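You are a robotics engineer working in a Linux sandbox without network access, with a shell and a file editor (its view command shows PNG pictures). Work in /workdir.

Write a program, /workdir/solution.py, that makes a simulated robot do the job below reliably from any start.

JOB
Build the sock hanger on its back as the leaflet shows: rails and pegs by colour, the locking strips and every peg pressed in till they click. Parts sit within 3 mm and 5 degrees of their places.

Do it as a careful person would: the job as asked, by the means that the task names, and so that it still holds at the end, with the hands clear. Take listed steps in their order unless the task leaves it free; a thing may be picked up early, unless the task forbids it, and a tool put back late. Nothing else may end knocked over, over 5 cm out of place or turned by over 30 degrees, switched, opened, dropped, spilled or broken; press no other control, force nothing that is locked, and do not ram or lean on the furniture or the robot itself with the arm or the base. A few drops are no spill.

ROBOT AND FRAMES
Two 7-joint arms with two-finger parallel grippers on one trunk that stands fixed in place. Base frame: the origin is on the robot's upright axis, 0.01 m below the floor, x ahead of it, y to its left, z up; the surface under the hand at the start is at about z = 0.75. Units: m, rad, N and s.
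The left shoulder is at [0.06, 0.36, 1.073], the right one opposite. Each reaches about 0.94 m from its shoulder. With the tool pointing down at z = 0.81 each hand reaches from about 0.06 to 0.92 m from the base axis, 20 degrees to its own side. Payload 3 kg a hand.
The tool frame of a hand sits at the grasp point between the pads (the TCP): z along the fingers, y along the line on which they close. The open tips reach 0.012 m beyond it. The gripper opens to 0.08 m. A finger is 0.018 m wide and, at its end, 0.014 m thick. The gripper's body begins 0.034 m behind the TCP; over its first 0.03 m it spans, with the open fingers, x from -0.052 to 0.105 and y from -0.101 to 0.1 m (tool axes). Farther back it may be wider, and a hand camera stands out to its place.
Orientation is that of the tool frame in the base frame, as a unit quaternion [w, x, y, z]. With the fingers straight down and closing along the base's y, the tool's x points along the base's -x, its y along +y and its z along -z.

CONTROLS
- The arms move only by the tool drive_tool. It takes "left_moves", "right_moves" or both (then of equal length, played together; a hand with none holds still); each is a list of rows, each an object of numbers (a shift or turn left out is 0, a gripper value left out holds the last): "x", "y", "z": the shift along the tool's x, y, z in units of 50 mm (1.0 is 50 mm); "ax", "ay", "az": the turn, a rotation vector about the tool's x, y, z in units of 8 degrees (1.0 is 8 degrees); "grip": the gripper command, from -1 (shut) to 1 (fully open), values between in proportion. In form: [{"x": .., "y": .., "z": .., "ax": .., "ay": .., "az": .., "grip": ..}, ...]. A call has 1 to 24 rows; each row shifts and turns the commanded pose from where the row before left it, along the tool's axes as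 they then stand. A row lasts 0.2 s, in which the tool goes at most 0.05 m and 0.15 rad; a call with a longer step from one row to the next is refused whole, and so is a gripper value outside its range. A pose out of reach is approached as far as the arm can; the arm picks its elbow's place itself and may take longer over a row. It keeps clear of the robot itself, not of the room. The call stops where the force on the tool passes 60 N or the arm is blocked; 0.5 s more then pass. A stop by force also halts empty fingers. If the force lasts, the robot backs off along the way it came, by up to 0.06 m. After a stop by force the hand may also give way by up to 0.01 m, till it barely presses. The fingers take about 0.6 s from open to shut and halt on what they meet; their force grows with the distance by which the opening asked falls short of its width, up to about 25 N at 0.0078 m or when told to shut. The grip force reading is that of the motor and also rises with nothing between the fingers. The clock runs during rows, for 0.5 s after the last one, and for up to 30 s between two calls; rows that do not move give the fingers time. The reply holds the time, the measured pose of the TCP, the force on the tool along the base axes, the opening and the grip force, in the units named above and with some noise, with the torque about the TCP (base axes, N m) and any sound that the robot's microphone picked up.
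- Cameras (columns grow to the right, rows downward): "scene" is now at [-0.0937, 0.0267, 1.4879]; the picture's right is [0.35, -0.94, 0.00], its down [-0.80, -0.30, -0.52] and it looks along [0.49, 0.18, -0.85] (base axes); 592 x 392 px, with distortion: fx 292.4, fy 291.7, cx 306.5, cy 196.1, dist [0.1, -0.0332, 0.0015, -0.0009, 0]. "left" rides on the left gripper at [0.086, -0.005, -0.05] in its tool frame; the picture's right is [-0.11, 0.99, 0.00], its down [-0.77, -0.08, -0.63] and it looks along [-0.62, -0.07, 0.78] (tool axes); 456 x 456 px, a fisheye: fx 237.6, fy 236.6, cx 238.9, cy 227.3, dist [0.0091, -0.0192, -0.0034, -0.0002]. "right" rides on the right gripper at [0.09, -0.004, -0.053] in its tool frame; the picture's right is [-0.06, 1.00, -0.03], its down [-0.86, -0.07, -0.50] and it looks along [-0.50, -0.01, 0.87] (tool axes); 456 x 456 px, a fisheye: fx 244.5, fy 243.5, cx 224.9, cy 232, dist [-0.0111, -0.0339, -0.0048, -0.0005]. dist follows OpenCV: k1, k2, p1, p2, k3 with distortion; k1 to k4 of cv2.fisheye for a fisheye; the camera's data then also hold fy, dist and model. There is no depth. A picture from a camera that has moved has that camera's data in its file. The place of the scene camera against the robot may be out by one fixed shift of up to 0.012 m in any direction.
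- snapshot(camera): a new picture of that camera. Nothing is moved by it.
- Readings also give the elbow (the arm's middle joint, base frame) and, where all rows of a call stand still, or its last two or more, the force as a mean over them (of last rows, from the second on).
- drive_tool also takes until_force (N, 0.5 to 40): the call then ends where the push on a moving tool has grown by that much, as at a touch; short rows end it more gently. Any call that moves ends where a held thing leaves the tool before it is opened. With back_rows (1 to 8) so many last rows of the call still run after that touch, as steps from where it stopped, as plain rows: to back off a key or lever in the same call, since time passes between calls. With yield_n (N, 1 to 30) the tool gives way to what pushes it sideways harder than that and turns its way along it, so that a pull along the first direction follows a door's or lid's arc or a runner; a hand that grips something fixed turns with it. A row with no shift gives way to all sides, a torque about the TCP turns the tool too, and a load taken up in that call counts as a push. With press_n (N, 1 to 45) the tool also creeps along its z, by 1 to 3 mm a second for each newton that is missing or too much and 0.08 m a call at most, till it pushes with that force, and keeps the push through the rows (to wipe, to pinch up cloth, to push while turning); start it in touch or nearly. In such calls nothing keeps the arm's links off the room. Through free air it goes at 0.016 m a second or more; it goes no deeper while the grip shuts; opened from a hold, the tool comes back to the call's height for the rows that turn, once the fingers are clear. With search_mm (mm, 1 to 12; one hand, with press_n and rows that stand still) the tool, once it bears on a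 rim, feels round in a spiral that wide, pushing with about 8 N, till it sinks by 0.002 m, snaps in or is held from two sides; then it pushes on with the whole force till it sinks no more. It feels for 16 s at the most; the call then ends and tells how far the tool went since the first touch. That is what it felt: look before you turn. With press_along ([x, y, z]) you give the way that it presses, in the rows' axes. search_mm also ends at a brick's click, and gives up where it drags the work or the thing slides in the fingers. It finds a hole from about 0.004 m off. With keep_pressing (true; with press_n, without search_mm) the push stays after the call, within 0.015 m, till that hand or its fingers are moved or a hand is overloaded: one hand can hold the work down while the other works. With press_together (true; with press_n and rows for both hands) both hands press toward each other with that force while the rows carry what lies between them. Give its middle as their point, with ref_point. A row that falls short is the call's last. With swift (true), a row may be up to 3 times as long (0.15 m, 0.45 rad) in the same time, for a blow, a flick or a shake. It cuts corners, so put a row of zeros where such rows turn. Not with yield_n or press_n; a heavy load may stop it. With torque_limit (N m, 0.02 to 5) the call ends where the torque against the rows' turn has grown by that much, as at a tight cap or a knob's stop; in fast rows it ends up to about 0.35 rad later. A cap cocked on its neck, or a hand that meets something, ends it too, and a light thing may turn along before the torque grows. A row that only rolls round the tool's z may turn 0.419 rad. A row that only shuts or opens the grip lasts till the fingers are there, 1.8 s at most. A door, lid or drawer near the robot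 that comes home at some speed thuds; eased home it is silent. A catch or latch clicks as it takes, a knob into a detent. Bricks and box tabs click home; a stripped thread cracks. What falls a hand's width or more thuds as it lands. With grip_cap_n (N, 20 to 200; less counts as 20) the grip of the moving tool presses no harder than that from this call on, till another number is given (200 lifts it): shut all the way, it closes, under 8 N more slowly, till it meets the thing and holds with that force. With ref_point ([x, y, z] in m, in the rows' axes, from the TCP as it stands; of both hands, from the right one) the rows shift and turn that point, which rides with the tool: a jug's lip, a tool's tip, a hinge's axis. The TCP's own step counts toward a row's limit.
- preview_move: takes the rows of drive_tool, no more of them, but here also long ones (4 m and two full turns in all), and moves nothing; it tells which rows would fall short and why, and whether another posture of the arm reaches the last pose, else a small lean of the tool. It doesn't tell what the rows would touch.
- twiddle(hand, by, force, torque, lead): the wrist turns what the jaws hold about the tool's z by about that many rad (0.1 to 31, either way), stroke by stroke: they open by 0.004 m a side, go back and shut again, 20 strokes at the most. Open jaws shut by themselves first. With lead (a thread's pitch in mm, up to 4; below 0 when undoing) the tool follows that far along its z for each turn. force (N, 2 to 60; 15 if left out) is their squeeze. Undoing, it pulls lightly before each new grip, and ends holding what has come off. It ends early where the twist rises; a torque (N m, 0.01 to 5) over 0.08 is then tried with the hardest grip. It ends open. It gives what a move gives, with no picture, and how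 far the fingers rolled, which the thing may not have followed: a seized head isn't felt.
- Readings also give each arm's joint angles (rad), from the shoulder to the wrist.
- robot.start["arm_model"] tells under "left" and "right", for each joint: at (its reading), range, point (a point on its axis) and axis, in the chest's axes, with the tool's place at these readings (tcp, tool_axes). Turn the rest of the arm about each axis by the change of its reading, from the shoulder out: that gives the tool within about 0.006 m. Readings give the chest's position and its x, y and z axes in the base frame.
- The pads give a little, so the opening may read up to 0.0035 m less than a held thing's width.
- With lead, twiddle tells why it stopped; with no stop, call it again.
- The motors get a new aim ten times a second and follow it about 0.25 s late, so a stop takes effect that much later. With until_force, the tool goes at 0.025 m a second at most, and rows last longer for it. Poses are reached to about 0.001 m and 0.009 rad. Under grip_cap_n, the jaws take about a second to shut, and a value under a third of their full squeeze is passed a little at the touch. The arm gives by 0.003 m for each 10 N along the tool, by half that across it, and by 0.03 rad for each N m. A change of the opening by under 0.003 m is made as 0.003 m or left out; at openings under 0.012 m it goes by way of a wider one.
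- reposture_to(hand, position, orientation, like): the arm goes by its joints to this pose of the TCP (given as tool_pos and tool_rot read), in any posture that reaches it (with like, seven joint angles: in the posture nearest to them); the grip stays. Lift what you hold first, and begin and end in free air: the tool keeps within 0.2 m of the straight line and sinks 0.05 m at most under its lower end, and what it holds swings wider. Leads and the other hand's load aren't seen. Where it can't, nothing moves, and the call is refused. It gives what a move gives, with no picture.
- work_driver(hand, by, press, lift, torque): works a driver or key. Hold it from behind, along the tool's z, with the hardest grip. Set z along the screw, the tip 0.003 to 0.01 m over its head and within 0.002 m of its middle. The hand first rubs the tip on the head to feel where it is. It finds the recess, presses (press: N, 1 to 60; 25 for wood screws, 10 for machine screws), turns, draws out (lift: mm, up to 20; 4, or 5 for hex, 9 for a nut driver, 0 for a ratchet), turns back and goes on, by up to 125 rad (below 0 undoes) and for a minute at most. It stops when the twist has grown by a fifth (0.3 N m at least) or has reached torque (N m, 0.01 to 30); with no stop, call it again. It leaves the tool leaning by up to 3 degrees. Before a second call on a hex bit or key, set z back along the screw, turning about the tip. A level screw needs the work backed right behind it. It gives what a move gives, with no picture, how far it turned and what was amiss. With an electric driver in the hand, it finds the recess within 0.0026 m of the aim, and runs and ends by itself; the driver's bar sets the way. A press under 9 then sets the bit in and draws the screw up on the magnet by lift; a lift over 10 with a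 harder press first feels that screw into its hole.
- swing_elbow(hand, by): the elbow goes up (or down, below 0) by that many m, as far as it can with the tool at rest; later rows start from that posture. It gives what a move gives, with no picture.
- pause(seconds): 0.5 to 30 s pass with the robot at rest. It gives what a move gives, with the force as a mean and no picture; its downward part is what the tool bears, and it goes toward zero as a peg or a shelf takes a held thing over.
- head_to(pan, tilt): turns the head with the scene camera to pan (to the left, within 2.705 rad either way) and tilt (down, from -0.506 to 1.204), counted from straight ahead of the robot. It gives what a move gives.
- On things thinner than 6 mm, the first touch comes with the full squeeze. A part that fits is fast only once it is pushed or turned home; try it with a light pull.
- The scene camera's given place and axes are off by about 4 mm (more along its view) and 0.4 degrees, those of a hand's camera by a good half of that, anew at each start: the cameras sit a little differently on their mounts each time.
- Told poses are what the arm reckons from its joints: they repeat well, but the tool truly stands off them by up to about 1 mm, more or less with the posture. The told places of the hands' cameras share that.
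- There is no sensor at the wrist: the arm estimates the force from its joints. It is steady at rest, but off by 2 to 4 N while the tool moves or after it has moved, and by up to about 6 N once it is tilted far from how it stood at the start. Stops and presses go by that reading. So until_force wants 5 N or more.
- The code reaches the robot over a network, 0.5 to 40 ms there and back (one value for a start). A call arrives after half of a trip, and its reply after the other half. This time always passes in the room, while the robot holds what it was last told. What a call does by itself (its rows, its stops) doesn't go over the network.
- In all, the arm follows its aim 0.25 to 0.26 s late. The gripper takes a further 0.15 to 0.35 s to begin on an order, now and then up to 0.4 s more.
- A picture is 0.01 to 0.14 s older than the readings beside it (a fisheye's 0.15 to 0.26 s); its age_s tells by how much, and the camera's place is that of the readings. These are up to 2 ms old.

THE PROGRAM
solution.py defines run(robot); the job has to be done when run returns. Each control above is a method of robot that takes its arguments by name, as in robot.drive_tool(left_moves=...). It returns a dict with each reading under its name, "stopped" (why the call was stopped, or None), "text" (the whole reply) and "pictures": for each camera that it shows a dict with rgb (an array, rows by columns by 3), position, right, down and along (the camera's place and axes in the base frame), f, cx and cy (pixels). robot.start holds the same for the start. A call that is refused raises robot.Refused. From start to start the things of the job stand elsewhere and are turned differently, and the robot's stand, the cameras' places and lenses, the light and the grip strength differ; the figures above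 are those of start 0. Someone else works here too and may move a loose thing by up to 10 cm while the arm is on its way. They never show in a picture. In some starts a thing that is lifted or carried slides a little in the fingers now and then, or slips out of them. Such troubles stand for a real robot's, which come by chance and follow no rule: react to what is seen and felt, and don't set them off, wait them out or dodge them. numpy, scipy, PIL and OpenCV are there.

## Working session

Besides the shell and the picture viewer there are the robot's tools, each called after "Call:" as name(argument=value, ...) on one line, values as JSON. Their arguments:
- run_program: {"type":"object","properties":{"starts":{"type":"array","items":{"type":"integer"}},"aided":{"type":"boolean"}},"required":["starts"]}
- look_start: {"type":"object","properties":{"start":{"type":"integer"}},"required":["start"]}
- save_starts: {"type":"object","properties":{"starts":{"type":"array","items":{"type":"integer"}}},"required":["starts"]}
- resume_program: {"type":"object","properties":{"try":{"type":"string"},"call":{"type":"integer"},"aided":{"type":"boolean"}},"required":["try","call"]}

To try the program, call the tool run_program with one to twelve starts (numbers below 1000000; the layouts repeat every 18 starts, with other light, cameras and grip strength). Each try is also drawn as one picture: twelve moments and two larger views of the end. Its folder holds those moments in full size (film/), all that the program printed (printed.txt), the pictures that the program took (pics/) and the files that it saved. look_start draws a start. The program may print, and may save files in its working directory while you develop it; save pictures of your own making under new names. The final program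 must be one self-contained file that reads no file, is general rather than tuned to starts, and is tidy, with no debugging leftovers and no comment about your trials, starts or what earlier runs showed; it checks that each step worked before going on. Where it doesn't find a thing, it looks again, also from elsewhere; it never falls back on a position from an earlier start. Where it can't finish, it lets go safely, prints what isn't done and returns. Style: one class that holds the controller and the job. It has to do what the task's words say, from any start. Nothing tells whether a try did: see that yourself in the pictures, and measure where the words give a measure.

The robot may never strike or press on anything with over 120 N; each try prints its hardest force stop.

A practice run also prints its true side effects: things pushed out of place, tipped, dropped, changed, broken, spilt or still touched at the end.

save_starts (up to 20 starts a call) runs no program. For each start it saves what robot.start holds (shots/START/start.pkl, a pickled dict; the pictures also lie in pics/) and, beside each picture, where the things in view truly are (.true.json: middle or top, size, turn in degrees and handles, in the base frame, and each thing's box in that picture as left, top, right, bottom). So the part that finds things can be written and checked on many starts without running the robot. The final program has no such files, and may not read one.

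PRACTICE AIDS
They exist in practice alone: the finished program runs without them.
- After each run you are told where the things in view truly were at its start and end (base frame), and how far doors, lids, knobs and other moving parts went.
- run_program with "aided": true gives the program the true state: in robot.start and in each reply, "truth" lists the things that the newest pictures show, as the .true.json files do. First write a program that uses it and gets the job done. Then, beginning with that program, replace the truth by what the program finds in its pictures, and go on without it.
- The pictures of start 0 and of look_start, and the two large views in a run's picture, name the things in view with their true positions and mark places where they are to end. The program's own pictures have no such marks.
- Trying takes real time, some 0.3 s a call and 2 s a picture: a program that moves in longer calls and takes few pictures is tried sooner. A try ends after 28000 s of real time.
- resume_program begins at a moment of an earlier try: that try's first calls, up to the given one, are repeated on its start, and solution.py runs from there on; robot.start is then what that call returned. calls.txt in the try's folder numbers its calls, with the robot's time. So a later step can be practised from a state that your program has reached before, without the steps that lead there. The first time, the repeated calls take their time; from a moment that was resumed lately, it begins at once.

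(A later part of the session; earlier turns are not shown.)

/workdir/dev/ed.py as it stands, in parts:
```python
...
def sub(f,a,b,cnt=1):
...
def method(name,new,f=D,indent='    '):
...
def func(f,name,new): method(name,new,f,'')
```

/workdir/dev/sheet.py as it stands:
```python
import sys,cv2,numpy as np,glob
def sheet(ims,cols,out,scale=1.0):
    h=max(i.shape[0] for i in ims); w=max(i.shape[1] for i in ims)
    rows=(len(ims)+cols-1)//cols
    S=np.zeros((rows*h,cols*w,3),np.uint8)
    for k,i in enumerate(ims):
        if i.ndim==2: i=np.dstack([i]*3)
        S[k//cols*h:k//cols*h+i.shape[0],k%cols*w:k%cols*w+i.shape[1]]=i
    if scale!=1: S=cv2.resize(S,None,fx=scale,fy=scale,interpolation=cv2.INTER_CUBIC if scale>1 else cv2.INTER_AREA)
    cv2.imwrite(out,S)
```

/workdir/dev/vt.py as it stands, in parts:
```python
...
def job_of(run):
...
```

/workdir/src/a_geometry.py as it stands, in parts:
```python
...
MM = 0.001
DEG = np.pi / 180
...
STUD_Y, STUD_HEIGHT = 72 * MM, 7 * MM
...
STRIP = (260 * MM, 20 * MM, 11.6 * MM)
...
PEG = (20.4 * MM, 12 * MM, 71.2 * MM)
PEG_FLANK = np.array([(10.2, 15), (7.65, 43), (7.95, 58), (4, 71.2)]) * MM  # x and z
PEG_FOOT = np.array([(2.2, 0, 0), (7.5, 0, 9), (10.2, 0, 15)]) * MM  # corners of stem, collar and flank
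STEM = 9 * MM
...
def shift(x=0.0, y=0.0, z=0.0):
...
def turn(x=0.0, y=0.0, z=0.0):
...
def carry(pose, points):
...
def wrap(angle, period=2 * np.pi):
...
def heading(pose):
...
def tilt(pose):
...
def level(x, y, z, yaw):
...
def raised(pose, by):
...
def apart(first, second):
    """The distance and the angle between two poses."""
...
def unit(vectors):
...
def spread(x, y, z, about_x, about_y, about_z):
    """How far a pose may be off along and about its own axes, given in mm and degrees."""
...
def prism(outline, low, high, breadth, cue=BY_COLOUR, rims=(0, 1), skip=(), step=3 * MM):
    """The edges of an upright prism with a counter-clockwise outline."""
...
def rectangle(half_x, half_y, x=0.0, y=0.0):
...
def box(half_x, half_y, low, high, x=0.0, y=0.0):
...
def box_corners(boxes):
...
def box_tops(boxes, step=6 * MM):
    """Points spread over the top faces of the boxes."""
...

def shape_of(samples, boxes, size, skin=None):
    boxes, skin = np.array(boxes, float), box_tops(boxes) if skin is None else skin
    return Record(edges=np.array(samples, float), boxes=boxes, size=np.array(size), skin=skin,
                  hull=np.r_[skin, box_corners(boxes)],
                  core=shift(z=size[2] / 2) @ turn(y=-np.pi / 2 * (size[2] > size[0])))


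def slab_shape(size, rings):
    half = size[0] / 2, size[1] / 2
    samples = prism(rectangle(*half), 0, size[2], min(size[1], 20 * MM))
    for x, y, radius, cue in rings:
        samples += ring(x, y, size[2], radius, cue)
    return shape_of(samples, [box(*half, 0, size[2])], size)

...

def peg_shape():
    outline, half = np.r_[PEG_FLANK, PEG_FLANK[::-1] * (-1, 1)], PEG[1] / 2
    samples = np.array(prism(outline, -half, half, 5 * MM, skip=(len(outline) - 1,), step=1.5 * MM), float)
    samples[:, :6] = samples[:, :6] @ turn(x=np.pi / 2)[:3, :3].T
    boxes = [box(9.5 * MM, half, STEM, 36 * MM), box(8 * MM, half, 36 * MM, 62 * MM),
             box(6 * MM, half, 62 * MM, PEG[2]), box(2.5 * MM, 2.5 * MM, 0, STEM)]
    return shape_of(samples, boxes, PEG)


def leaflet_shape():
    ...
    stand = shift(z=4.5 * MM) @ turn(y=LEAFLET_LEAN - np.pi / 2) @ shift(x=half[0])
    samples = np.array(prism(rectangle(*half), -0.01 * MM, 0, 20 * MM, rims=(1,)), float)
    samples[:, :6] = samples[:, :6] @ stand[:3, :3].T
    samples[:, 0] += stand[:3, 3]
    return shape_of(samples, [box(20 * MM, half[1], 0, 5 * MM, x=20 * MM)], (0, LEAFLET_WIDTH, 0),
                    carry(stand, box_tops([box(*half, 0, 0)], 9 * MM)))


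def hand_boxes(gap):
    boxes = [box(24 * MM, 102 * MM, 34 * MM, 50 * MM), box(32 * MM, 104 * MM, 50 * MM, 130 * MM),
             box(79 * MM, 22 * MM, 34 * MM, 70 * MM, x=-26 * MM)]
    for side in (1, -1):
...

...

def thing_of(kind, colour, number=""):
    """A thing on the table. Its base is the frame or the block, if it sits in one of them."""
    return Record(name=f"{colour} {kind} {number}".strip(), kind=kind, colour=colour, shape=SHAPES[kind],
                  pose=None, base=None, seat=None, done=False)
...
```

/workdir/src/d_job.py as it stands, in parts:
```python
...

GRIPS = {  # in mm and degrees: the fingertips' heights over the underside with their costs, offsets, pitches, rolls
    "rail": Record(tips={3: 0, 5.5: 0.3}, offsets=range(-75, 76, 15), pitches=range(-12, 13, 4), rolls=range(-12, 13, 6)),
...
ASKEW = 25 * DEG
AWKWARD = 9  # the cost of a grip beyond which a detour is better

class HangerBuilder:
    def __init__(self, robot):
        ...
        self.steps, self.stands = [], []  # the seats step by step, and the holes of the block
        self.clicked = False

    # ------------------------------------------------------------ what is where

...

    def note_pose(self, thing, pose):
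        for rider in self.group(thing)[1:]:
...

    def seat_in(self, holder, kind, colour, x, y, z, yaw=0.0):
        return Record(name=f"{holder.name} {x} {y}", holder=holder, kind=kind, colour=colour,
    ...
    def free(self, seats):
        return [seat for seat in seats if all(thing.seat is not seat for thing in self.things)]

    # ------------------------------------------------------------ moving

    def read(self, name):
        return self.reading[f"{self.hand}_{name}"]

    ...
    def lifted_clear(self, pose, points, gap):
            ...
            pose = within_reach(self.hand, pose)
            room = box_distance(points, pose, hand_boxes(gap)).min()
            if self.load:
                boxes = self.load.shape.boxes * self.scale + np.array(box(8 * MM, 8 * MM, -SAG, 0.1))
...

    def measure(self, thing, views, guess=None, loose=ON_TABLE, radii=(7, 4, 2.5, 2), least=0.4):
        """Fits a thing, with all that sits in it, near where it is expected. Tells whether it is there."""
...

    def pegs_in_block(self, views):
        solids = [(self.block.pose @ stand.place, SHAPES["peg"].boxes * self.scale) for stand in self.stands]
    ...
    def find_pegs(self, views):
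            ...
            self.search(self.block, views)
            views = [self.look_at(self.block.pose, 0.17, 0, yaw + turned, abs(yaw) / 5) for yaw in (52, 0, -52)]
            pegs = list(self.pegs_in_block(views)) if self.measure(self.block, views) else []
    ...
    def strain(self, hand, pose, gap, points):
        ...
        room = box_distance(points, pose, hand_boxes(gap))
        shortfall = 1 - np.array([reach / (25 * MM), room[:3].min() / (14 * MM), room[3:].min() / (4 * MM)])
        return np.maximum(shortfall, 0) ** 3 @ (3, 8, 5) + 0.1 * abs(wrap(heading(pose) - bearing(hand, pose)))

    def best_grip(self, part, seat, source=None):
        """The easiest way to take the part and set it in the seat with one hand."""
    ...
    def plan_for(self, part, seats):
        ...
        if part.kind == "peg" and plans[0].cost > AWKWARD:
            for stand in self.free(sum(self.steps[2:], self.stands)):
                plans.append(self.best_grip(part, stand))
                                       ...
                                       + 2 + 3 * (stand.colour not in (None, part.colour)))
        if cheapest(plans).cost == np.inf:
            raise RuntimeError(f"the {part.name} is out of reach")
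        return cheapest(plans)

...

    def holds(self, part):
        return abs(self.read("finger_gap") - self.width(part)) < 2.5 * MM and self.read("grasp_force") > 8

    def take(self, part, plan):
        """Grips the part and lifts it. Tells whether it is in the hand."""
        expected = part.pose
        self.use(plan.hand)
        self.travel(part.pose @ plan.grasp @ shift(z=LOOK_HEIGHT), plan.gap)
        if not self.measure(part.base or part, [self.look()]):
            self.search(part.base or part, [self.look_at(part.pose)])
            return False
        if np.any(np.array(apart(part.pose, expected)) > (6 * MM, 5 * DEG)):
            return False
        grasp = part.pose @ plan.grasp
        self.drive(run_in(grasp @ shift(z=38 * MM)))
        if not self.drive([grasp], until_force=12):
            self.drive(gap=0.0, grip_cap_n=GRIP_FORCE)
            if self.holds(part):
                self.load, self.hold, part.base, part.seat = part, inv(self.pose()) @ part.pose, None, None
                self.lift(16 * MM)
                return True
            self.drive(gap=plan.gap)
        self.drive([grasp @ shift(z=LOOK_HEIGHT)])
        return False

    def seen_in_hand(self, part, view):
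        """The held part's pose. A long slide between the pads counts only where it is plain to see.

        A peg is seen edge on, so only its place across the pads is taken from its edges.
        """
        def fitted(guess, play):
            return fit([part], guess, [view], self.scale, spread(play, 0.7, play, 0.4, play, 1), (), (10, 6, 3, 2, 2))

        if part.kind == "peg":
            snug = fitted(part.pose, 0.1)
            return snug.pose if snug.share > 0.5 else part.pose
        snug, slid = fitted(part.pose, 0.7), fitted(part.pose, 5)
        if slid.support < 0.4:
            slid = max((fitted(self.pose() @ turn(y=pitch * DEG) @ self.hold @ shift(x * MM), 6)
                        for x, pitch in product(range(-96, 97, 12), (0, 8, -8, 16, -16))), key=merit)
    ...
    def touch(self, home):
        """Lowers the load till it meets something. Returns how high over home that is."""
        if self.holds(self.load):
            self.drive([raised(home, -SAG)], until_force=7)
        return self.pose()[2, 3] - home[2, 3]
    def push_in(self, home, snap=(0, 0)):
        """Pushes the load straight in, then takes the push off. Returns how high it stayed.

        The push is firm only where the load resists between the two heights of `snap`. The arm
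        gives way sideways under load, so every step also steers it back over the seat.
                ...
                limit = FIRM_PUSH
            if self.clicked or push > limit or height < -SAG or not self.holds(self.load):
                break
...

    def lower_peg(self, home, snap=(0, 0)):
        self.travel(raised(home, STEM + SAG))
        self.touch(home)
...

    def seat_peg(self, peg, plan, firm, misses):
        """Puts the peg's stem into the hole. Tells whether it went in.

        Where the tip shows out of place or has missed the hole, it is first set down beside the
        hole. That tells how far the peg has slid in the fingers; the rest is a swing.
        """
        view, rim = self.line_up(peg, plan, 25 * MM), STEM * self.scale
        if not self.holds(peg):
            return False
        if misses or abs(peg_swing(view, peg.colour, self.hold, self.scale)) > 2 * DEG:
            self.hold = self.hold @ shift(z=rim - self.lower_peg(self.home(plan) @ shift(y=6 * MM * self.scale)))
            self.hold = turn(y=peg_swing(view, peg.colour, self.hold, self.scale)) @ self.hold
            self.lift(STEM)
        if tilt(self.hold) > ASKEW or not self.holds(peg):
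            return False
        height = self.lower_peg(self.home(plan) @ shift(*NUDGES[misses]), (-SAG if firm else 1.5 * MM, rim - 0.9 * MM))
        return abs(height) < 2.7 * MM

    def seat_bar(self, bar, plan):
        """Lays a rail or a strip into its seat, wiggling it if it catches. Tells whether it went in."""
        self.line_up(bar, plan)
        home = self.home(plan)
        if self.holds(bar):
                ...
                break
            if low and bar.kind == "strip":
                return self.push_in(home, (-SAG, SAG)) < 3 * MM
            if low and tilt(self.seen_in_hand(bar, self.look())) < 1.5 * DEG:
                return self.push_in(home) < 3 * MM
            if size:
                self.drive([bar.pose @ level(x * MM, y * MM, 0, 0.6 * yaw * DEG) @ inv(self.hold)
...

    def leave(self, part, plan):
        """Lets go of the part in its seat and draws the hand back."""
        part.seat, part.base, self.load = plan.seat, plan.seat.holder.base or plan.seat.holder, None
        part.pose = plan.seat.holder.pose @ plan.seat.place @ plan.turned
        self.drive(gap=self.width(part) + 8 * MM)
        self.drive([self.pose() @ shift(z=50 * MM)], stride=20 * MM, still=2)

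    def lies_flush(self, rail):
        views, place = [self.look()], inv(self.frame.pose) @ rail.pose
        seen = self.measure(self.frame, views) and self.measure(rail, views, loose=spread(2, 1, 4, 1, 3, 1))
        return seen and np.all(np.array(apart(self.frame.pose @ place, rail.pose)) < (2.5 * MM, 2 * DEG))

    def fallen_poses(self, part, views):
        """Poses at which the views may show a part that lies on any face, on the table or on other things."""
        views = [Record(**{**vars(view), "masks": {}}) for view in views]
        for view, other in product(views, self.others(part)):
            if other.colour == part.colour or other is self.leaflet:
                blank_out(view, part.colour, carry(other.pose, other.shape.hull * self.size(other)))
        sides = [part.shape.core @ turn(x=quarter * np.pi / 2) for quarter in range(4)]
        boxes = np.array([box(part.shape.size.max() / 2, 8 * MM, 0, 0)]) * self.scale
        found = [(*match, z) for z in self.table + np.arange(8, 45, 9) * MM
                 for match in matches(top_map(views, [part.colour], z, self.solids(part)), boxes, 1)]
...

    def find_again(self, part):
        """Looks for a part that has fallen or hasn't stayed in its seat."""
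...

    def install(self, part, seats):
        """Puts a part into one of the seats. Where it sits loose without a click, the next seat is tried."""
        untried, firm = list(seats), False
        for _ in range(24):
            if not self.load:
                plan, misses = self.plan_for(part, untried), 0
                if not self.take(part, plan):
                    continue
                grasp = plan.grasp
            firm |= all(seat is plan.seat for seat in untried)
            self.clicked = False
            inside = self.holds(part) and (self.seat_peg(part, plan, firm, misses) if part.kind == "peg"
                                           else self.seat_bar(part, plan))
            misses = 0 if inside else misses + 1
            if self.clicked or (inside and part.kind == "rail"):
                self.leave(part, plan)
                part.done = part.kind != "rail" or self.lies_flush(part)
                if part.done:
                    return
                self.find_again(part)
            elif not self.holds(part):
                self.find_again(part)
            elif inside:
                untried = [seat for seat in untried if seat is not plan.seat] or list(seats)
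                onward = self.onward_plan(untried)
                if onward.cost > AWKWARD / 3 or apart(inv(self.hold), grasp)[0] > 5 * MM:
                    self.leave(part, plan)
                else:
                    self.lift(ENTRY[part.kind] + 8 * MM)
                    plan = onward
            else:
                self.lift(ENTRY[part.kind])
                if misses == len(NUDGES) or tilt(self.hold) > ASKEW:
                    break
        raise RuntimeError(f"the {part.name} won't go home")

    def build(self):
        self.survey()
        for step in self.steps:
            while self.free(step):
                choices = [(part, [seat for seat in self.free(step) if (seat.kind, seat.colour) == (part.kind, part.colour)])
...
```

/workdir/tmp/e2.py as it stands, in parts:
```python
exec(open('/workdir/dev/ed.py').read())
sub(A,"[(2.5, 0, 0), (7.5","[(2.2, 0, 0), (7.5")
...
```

```bash
cd /workdir && rm -rf tmp/src_v3 && cp -r src tmp/src_v3 && cat > tmp/e3.py <<'E'
exec(open('/workdir/dev/ed.py').read())
func(A,'shape_of','''
def shape_of(samples, boxes, size, skin=None):
    boxes, skin = np.array(boxes, float), box_tops(boxes) if skin is None else skin
    return Record(edges=np.array(samples, float), boxes=boxes, size=np.array(size), skin=skin,
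                  hull=np.r_[skin, box_corners(boxes)], side=np.eye(4), righted=None)


def moved_edges(pose, samples):
    samples = np.array(samples, float)
    samples[:, :6] = samples[:, :6] @ pose[:3, :3].T
    samples[:, 0] += pose[:3, 3]
    return samples
''')
func(A,'peg_shape','''
def peg_shape():
    outline, half = np.r_[PEG_FLANK, PEG_FLANK[::-1] * (-1, 1)], PEG[1] / 2
    body = prism(outline, -half, half, 5 * MM, skip=(len(outline) - 1,), step=1.5 * MM)
    stem = prism(rectangle(2.2 * MM, 2.2 * MM), 0, STEM, 4 * MM)
    boxes = [box(9.5 * MM, half, STEM, 36 * MM), box(8 * MM, half, 36 * MM, 62 * MM),
             box(6 * MM, half, 62 * MM, PEG[2]), box(2.5 * MM, 2.5 * MM, 0, STEM)]
    return shape_of([*moved_edges(turn(x=np.pi / 2), body), *(row for row in stem if row[0][2] < STEM)], boxes, PEG)
''')
sub(A,'''    samples = np.array(prism(rectangle(*half), -0.01 * MM, 0, 20 * MM, rims=(1,)), float)
    samples[:, :6] = samples[:, :6] @ stand[:3, :3].T
    samples[:, 0] += stand[:3, 3]
''','''    samples = moved_edges(stand, prism(rectangle(*half), -0.01 * MM, 0, 20 * MM, rims=(1,)))
''')
sub(A,'def hand_boxes(gap):','''def lying_shape(shape, quarters, righted):
    """The shape in a frame that has x along it and z up from the face on which it lies.

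    `side` is that frame within the shape's own, `righted` the shape a quarter turn nearer to upright.
    """
    side = turn(y=-np.pi / 2 * (shape.size[2] > shape.size[0])) @ turn(x=quarters * np.pi / 2)
    size = abs(shape.size @ side[:3, :3])
    side = shift(z=shape.size[2] / 2) @ side @ shift(z=-size[2] / 2)
    lying = shape_of(moved_edges(inv(side), shape.edges), np.sort(carry(inv(side), shape.boxes), axis=1), size)
    lying.side, lying.righted = side, righted
    return lying


def ways_to_lie(kind):
    shape = SHAPES[kind]
    if kind == "peg":
        return [lying_shape(shape, quarters, shape) for quarters in (0, 1)]
    sides = [lying_shape(shape, quarters, shape) for quarters in (1, -1)]
    return [shape, *sides, lying_shape(shape, 2, sides[0])]


def hand_boxes(gap):
    """Four boxes round the gripper's body, its camera and the wrist, then six round the fingers."""''')
sub(A,"70 * MM, x=-26 * MM)]","70 * MM, x=-26 * MM), box(50 * MM, 50 * MM, 130 * MM, 270 * MM)]")
sub(A,'''

def thing_of(''','''LYING = {kind: ways_to_lie(kind) for kind in ("rail", "strip", "peg")}


def thing_of(''')
func(B,'peg_swing','''
def peg_swing(view, hold, scale):
    """Roughly the swing about the TCP that brings a held peg's tip to where the hand's camera sees it."""
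    axis = project(view, carry(view.hand @ hold, np.outer(np.arange(45, -70, -0.25) * MM, (0, 0, 1))))
    hue, saturation, _ = sample(view.hsv, axis, cv2.INTER_NEAREST).T
    hue = wrap(hue - hue[0], 360)
    alike = (abs(hue - np.median(hue[:80])) < 11) & (saturation > 0.6 * np.median(saturation[:80]))
    tip, down = axis[np.cumsum(alike - 0.6).argmax()], unit(axis[-1] - axis[0])
    foot = np.r_[PEG_FOOT, PEG_FOOT * (-1, 1, 1)] * scale
    return min(np.arange(-40, 40, 0.25) * DEG, key=lambda swing: abs(
        ((project(view, carry(view.hand @ turn(y=swing) @ hold, foot)) - tip) @ down).max()))
''')

s=open(D).read()
a=s.index('GRIPS = {');b=s.index('ENTRY =')
s=s[:a]+'''def grips(tips, offsets=(0,), pitch=0, roll=0, ends=(0, np.pi)):
    """A choice of grips, in mm and degrees. `tips` maps the fingertips' height over the underside to a cost."""
    return Record(tips=tips, offsets=offsets, pitches=range(-pitch, pitch + 1, 4), rolls=range(-roll, roll + 1, 6), ends=ends)


GRIPS = {
    "rail": grips({3: 0, 5.5: 0.3}, range(-75, 76, 15), 12, 12),
    "strip": grips({3: 0}, range(-100, 101, 20), 12, 12),
    "peg": grips({34: 0, 41: 1.5, 48: 4}, pitch=16),
}
GRIPS_TO_PASS_ON = {  # these leave room for the other hand
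    "rail": grips({3: 0}, (-30, -45, -60), roll=12),
    "strip": grips({4: 0}, (-20, -40, -60, -80), roll=12),
    "peg": grips({2.5: 0}, (-16,), ends=(0,)),
}
GRIPS_TO_FETCH = {**GRIPS, "peg": grips({2.5: 0, 5.5: 1}, range(-15, 31, 15), 36, 18)}
'''+s[b:]
open(D,'w').write(s)
sub(D,"AWKWARD = 9  # the cost of a grip beyond which a detour is better","AWKWARD, BLOCKED = 9, 60  # the costs beyond which a grip is worth a detour, and isn't tried")
sub(D,'''        self.clicked = False

    # ------------------------------------------------------------ what''','''        self.cleared = []  # the places on the table from which parts were taken
        self.clicked = False

    # ------------------------------------------------------------ what''')
sub(D,'''    def note_pose(''','''    def room(self, pose, gap, points):
        """How far each box of the hand is from the points and from the table."""
        boxes = hand_boxes(gap)
        return np.minimum(box_distance(points, pose, boxes), (boxes * pose[2, :3]).min(1).sum(1) + pose[2, 3] - self.table)

    def note_pose(''')
sub(D,"room = box_distance(points, pose, hand_boxes(gap)).min()","room = self.room(pose, gap, points).min()")
sub(D,"room = box_distance(points, pose, hand_boxes(gap))\n","room = self.room(pose, gap, points)\n")
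sub(D,"room[:3].min() / (14 * MM), room[3:].min()","room[:4].min() / (14 * MM), room[4:].min()")
sub(D,'''    def measure(self''','''    def look_round(self, pose, height, turned):
        return [self.look_at(pose, height, 0, yaw + turned, abs(yaw) / 5) for yaw in (52, 0, -52)]

    def measure(self''')
sub(D,"views = [self.look_at(self.block.pose, 0.17, 0, yaw + turned, abs(yaw) / 5) for yaw in (52, 0, -52)]","views = self.look_round(self.block.pose, 0.17, turned)")
method('pegs_in_block','''
    def standing_fit(self, colour, seat, views, solids):
        """The best fit of a peg that stands in the seat."""
        peg, loose = thing_of("peg", colour), spread(0.2, 0.2, 0.1, 0.1, 0.1, 15)
        best = max((fit([peg], seat.holder.pose @ seat.place @ turn(z=yaw * DEG), views, self.scale, loose, solids, (3, 2, 2))
                    for yaw in range(0, 180, 30)), key=lambda result: result.share)
        return Record(**vars(best), shape=peg.shape, seat=seat)

    def pegs_in_block(self, views):
        solids = [(self.block.pose @ stand.place, SHAPES["peg"].boxes * self.scale) for stand in self.stands]
        for i, stand in enumerate(self.stands):
            around = solids[:i] + solids[i + 1:] + self.solids()
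            colour = self.colour_at(carry(solids[i][0], [(0, 0, z * MM) for z in range(42, 63, 4)]), views, around)
            if colour:
                peg = thing_of("peg", colour, i + 1)
                self.note_seat(peg, stand, self.standing_fit(colour, stand, views, around).pose)
                yield peg
''')
sub(D,'''    def seat_in(''','''    def note_seat(self, part, seat, pose):
        part.seat, part.base, part.pose = seat, seat and (seat.holder.base or seat.holder), pose

    def seat_in(''')
sub(D,'''thing in self.things)]

    # ------------------------------------------------------------ moving''','''thing in self.things)]

    def free_holes(self):
        return self.free(sum(self.steps[2:], self.stands))

    # ------------------------------------------------------------ moving''')
sub(D,"for stand in self.free(sum(self.steps[2:], self.stands)):","for stand in self.free_holes():")
method('best_grip','''
    def best_grip(self, part, seat=None, source=None, choices=GRIPS):
        """The easiest way to take the part and, if a seat is given, to set it in there with the same hand."""
        choice, width = choices[part.kind], self.width(part)
        source = part.pose if source is None else source
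        target = seat.holder.pose @ seat.place if seat else source
        points = self.obstacles(part)
        here, there = (points[norm(points - pose[:3, 3], axis=1) < 0.24] for pose in (source, target))
        best = Record(cost=np.inf)
        for hand, tip, offset, pitch in sorted(product(HANDS, choice.tips, choice.offsets, choice.pitches),
                                               key=lambda option: abs(option[2]) / 30 + abs(option[3]) / 8):
            cost = abs(offset) / 30 + abs(pitch) / 8 + 0.3 * (hand != self.hand) + choice.tips[tip]
            if cost > best.cost:
                continue
            grip = shift(offset * MM, 0, (tip * self.scale + 12 + min(abs(pitch) / 8, 3)) * MM) @ turn(y=pitch * DEG)
            extra, end = min((self.strain(hand, target @ turn(z=end) @ grip, width + 8 * MM, there) if seat else 0, end)
                             for end in (0, np.pi))
            for start, roll, play in product(choice.ends, choice.rolls, (18, 11, 6)):
                total, gap = cost + extra + abs(roll) / 4 + 8 / play - 8 / 18, width + play * MM
                if total < best.cost:
                    grasp = turn(z=start) @ raised(grip, (gap / 2 + 10 * MM) * abs(roll) * DEG) @ turn(x=roll * DEG)
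                    total += self.strain(hand, source @ grasp, gap, here)
                    if total < best.cost:
                        best = Record(cost=total, seat=seat, hand=hand, grasp=grasp, gap=gap,
                                      turned=turn(z=end - start))
        return best
''')
sub(D,'''        if cheapest(plans).cost == np.inf:
            raise RuntimeError(f"the {part.name} is out of reach")
''','')
method('holds','''
    def holds(self, part):
        return abs(self.read("finger_gap") - self.width(part)) < 2.5 * MM and self.read("grasp_force") > 8

    def dropped(self):
        return self.load is not None and not self.holds(self.load)
''')
method('take','''
    def take(self, part, plan):
        """Grips the part and lifts it. Tells whether it is in the hand."""
        if plan.cost > BLOCKED:
            raise RuntimeError(f"neither hand can get at the {part.name}")
        expected = part.pose
        self.use(plan.hand)
        self.travel(part.pose @ plan.grasp @ shift(z=LOOK_HEIGHT), plan.gap)
        if self.measure(part.base or part, [self.look()]):
            if np.any(np.array(apart(part.pose, expected)) > (6 * MM, 5 * DEG)):
                return False
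            grasp = part.pose @ plan.grasp
            self.drive(run_in(grasp @ shift(z=38 * MM)))
            if self.close_on(part, grasp, plan.gap):
                self.load, self.hold, part.base, part.seat = part, inv(self.pose()) @ part.pose, None, None
                self.lift(16 * MM)
                return True
        elif part.base:
            self.search(part.base, [self.look_at(part.pose)])
            return False
        self.find_again(part)
        return False

    def close_on(self, part, grasp, gap):
        """Goes in to the grasp and shuts the fingers. Backs out again unless they meet the part."""
        if not self.drive([grasp], until_force=12):
            self.drive(gap=0.0, grip_cap_n=GRIP_FORCE)
            if self.holds(part):
                return True
        self.back_out(gap)
        return False

    def back_out(self, gap, by=50 * MM):
        self.drive(gap=gap)
        self.drive([self.pose() @ shift(z=by)], stride=20 * MM, still=2)
''')
sub(D,"        if self.holds(self.load):\n            self.drive([raised(home, -SAG)]","        if not self.dropped():\n            self.drive([raised(home, -SAG)]")
sub(D,"or not self.holds(self.load):","or self.dropped():")
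sub(D,'''"""Lowers the load till''','''"""Lowers the hand till''')
sub(D,'''"""Pushes the load straight in, then takes the push off. Returns how high it stayed.

        The push is firm only where the load resists''','''"""Pushes straight down, then takes the push off. Returns how high over home the hand stayed.

        The push is firm only where it is resisted''')
sub(D,'''    def lower_peg(self, home, snap=(0, 0)):
        self.travel(raised(home, STEM + SAG))''','''    def press(self, home, snap=(0, 0)):
        self.travel(raised(home, STEM + SAG), None if self.load else 0.0)''')
method('seat_peg','''
    def seat_peg(self, peg, plan, firm, misses):
        """Puts the peg's stem into the hole. Tells whether it went in.

        Where the tip shows out of place or has missed the hole, it is first set down beside the
        hole. That tells how far the peg has slid in the fingers; the rest is a swing.
        """
        view, rim = self.line_up(peg, plan, 25 * MM), STEM * self.scale
        if self.holds(peg) and (misses or abs(peg_swing(view, self.hold, self.scale)) > 7 * DEG):
            self.hold = self.hold @ shift(z=rim - self.press(self.home(plan) @ shift(y=6 * MM * self.scale)))
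            swing = peg_swing(view, self.hold, self.scale)
            if abs(swing) > (6 if misses else 10) * DEG:
                self.hold = turn(y=swing) @ self.hold
            self.lift(STEM)
        if tilt(self.hold) > ASKEW or not self.holds(peg):
            return False
        nudge = shift(*NUDGES[misses])
        height = self.press(self.home(plan) @ nudge, (-SAG if firm else 1.5 * MM, rim - 0.9 * MM))
        if abs(height) < 2.7 * MM:
            self.hold = inv(nudge) @ self.hold
        return abs(height) < 2.7 * MM
''')
sub(D,'''            if low and bar.kind == "strip":
                return self.push_in(home, (-SAG, SAG)) < 3 * MM
            if low and tilt(self.seen_in_hand(bar, self.look())) < 1.5 * DEG:
                return self.push_in(home) < 3 * MM
''','''            if low and (self.clicked or tilt(self.seen_in_hand(bar, self.look())) < 1.5 * DEG):
                return self.push_in(home) < 3 * MM
''')
method('leave','''
    def leave(self, part, plan):
        """Lets go of the part in its seat and draws the hand back."""
        self.load = None
        self.note_seat(part, plan.seat, plan.seat.holder.pose @ plan.seat.place @ plan.turned)
        self.back_out(self.width(part) + 8 * MM)

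    def press_home(self, strip):
        """Presses on the strip with the shut fingertips. Tells whether it clicked."""
        points = self.obstacles(strip)
        for x in (0, STUD_Y, -STUD_Y):
            tops = [strip.pose @ level(x * self.scale, 0, STRIP[2] * self.scale + 12 * MM, yaw * DEG)
                    for yaw in range(0, 360, 45)]
            plan = cheapest(Record(cost=self.strain(hand, top, 0.0, points) + (hand != self.hand), hand=hand, top=top)
                            for hand, top in product(HANDS, tops))
            if not self.clicked and plan.cost < AWKWARD:
                self.use(plan.hand)
                self.press(plan.top, (-SAG, 5 * MM))
                self.lift(SAG)
        return self.clicked
''')
method('fallen_poses','')
method('find_again','''
    # ------------------------------------------------------------ a part that has fallen

    def lying_fits(self, part, views):
        """Fits of a part that lies on any face, on the table or across other things."""
        solids = self.solids(part)
        copies = [Record(**{**vars(view), "masks": {}}) for view in (*views, self.look("scene"))]
        for view, other in product(copies, self.others(part)):
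            if other.colour == part.colour or other is self.leaflet:
                blank_out(view, part.colour, carry(other.pose, other.shape.hull * self.size(other)))
        outline = np.array([box(part.shape.size.max() / 2, 8 * MM, 0, 0)]) * self.scale
        found = sorted((*matches(top_map(copies, [part.colour], z, solids), outline, 1)[0], z)
                       for z in self.table + np.arange(8, 45, 9) * MM)
        for (_, x, y, yaw, z), shape, end in product(found[-2:], LYING[part.kind], (0, np.pi)):
            for slope, play in ((0, 0.3), (0, 6), (9, 6), (-9, 6)):
                guess = level(x, y, z, yaw + end) @ turn(y=slope * DEG) @ shift(z=-shape.size[2] / 2)
                result = fit([Record(**{**vars(part), "shape": shape})], guess, views, self.scale,
                             spread(6, 6, 6, play, play, 8), solids, (12, 8, 5, 3, 2, 2))
                if tilt(result.pose) < 40 * DEG and result.pose[2, 3] > self.table - 4 * MM:
                    yield Record(**vars(result), shape=shape, seat=None)

    def find_again(self, part):
        """Looks for a part that isn't where it should be."""
        self.load = part.base = part.seat = None
        place = part.pose
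        holes = [hole for hole in self.free_holes() if part.kind == "peg"
                 and norm((hole.holder.pose @ hole.place - place)[:2, 3]) < 30 * MM]
        for turned in (0, 0, 25, -25):
            views = self.look_round(place, 0.13 if part.kind == "peg" else 0.16, turned)
            for base in (self.frame, self.block):
                self.measure(base, views)
            best = max([*self.lying_fits(part, views),
                        *(self.standing_fit(part.colour, hole, views, self.solids(part)) for hole in holes)],
                       key=lambda result: merit(result) - min(tilt(result.pose), 0.1), default=None)
            if best and merit(best) > 0.8 and norm((best.pose - place)[:2, 3]) < 60 * MM:
                part.shape = best.shape
                self.note_seat(part, best.seat, best.pose)
                return
            place = best.pose if best else place
        raise RuntimeError(f"the {part.name} is nowhere to be seen")

    def set_down(self, part):
        """Lays the held part on a cleared place. A peg that is held upright is leaned over first."""
        lean = shift(-30 * MM) @ turn(y=35 * DEG) if part.shape is SHAPES["peg"] else np.eye(4)
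        ways = list(product((0, 60, -60), range(0, 360, 45))) if part.kind == "peg" else [(0, 0), (0, 180)]
        points, gap = self.obstacles(part), self.width(part) + 18 * MM
        plans = []
        for place, (x, yaw) in product(self.cleared, ways):
            place = place @ level(x * MM, 0, 0, yaw * DEG)
            home = place @ lean @ inv(self.hold)
            again = self.best_grip(part, None, place, GRIPS_TO_PASS_ON).cost
            plans.append(Record(cost=self.strain(self.hand, home, gap, points) + min(again, AWKWARD), home=home))
        plan = cheapest(plans)
        if plan.cost > 2 * AWKWARD:
            raise RuntimeError(f"there is no room to lay the {part.name} down")
        self.travel(raised(plan.home, SAG))
        self.touch(plan.home)
        self.load = None
        self.back_out(gap)

    def hand_over(self, part):
        """Passes a part that lay on a wrong face to the other hand, which takes it from the next face."""
        giver, taker = sorted(HANDS, key=lambda hand: hand != self.hand)
        lying, hold, righted = part.shape, self.hold, part.shape.righted
        giving = inv(righted.side) @ lying.side @ inv(hold)
        if part.kind == "peg":
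            taking = level(0, 0, 41 * MM * self.scale + 12 * MM, np.pi * (giving[0, 2] < -0.5))
        else:
            taking = level(carry(giving, (82 * MM, 0, 0))[0], 0, 16 * MM, np.pi * (giving[0, 0] > 0))
        meeting = shift(0.45, 0, self.table + 0.2)
        meeting[:3, :3] = Rotation.align_vectors([(0, SIDE[giver], 1), (0, SIDE[taker], 1)],
                                                 [giving[:3, 2], taking[:3, 2]])[0].as_matrix()
        self.travel(meeting @ giving)
        if not self.holds(part):
            return False
        wide = self.width(part) + 20 * MM
        part.shape, part.pose = righted, self.pose() @ inv(giving)
        self.hand, self.load, gap = taker, None, self.width(part) + 16 * MM
        self.travel(part.pose @ taking @ shift(z=0.12), gap)
        passed = self.close_on(part, part.pose @ taking, gap)
        if passed:
            self.hand, hold = giver, inv(self.pose()) @ part.pose
        self.back_out(wide, 0.12)
        self.use(taker if passed else giver)
        self.load, self.hold, part.shape = part, hold, righted if passed else lying
        return passed

    def retrieve(self, part, seats):
        """Takes up a part that lies on a wrong face. Returns a plan once it is held the right way up."""
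        plan = self.best_grip(part, choices=GRIPS_TO_PASS_ON)
        passing = plan.cost < AWKWARD
        if not self.take(part, plan if passing else self.best_grip(part, choices=GRIPS_TO_FETCH)):
            return None
        while passing and part.shape.righted:
            passing = self.holds(part) and self.hand_over(part)
        if passing:
            for some in (seats, self.free_holes() if part.kind == "peg" else seats):
                plan = self.onward_plan(some)
                if plan.cost < AWKWARD:
                    return plan
        if self.holds(part):
            self.set_down(part)
        self.find_again(part)
        return None

    # ------------------------------------------------------------ the steps

    def pick_up(self, part, seats):
        """Returns the plan for the part if it got into a hand, else None."""
        if part.shape.righted:
            return self.retrieve(part, seats)
        plan = self.plan_for(part, seats)
        return plan if self.take(part, plan) else None
''')
method('install','''
    def install(self, part, seats):
        """Puts a part into one of the seats. Where a peg sits loose without a click, the next seat is tried."""
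        untried, firm = list(seats), False
        if part.kind != "peg":
            self.cleared.append(part.pose)
        for _ in range(30):
            if not self.load:
                plan = self.pick_up(part, untried)
                if plan is None:
                    continue
                misses, first_hold = 0, self.hold
            firm |= all(seat is plan.seat for seat in untried)
            self.clicked = False
            inside = self.holds(part) and (self.seat_peg(part, plan, firm, misses) if part.kind == "peg"
                                           else self.seat_bar(part, plan))
            misses = 0 if inside else misses + 1
            if self.clicked or (inside and part.kind != "peg"):
                self.leave(part, plan)
                part.done = self.lies_flush(part) if part.kind == "rail" else self.clicked or self.press_home(part)
                if part.done:
                    return
                self.find_again(part)
            elif not self.holds(part):
                self.find_again(part)
            elif inside:
                untried = [seat for seat in untried if seat is not plan.seat] or list(seats)
                onward = self.onward_plan(untried)
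                if onward.cost > AWKWARD / 3 or apart(inv(self.hold), inv(first_hold))[0] > 5 * MM:
                    self.leave(part, plan)
                else:
                    self.lift(STEM + 8 * MM)
                    plan = onward
            else:
                self.lift(ENTRY[part.kind])
                if misses == (len(NUDGES) if part.kind == "peg" else 3) or tilt(self.hold) > ASKEW:
                    self.set_down(part)
                    self.find_again(part)
        raise RuntimeError(f"the {part.name} won't go home")
''')
E
python3 tmp/e3.py && cat > tmp/z.py <<'E'
exec(open('/workdir/dev/vt.py').read())
rows=pickle.load(open('/workdir/tmp/tips.pkl','rb'));last=None
for run,v,c,hold,sc,s,tb in rows:
    if run!=last: print('\n',run[-2:],end=' ');last=run
    print('%s%s%.0f'%(c[0],v.cam[0],peg_swing(v,hold,sc)/DEG),end=' ')
print()
for run in ('024_start58','024_start55','024_start57','024_start59','024_start60','024_start61','024_start62','024_start63'):
    j,V=job_of(run)
    vs=[v for v in V if v.cam=='right' and v.n<32][-3:]
    j.things=[j.frame,j.block];j.measure(j.block,vs);out=[]
    for p in j.pegs_in_block(vs):
        T=[t for t in vs[1].truth if 'peg' in t['name'] and norm(np.array(t['centre'][:2])-p.pose[:2,3])<.012]
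        out.append('%s%s'%(p.colour[0],'%.0f'%wrap(T[0]['yaw']+90-heading(p.pose)/DEG,180) if T else '(%.0f)'%(heading(p.pose)/DEG)))
    print(run[-2:],*out)
E
python3 tmp/z.py
```

```text
 71 bl-1 bl-0 bl0 yl1 yl-0 yr0 gr-2 gr0 gr-2 pr-0 pr1 pr0 
 55 bl-2 br-2 br-4 yr-2 yr-2 yr-1 gr-5 gr-4 gr-4 pr-2 pr-1 pr-1 
 57 br-1 br-2 br1 yr-0 yr0 yr-1 gr-40 gr-8 gr-40 pr-2 pr-3 pr-2 
 58 br-4 br-1 br-2 yr0 yr-1 yr-1 gr-2 gr-2 gr-0 pr-2 pr-1 
 59 bl-2 br-1 br-2 yr0 yr-0 yr1 gr-3 gr-2 gr-40 pr-2 pr2 pr2 
 60 bl-0 bl-1 bl-1 yl-0 yl0 yl-2 
 61 bl0 bl-2 br-2 bl0 yl-0 yl1 yr-2 gr-1 gl-15 gr-2 gr-0 pr-2 pr4 pr2 
 62 br-7 br-6 br-4 yr-4 yr-3 yr-3 gr-6 gr-4 gr-4 pr-3 pr-3 pr-2 
58 y-1 g1 g-1 b1 p(47) y-0 b-0 y1 p1 b1 p1 g2
55 b2 y1 b3 p-0 p(133) g0 g0 y0 g0 p-1 y1 b-1
57 p(122) p0 y-1 b-1 b-2 g1 y-1 g-1 g2 b-3 y-1 p-1
59 y0 y1 b-1 g3 y1 g-1 b-1 p-0 b-0 p(24) g0 p2
60 g2 y0 g0 b2 g-2 b1 p(166) p-0 y1 y-2 p2 b1
61 p-4 p-3 y-1 g0 b0 g-1 b-1 y0 g-1 p(98) y-0 b-3
62 b1 p2 p1 g4 p(127) g-0 b-0 y0 y4 b-1 y-2 g-4
63 b-2 g-1 g1 b1 y-1 p(87) y-2 y1 b1 g-1 p-0 p1
```

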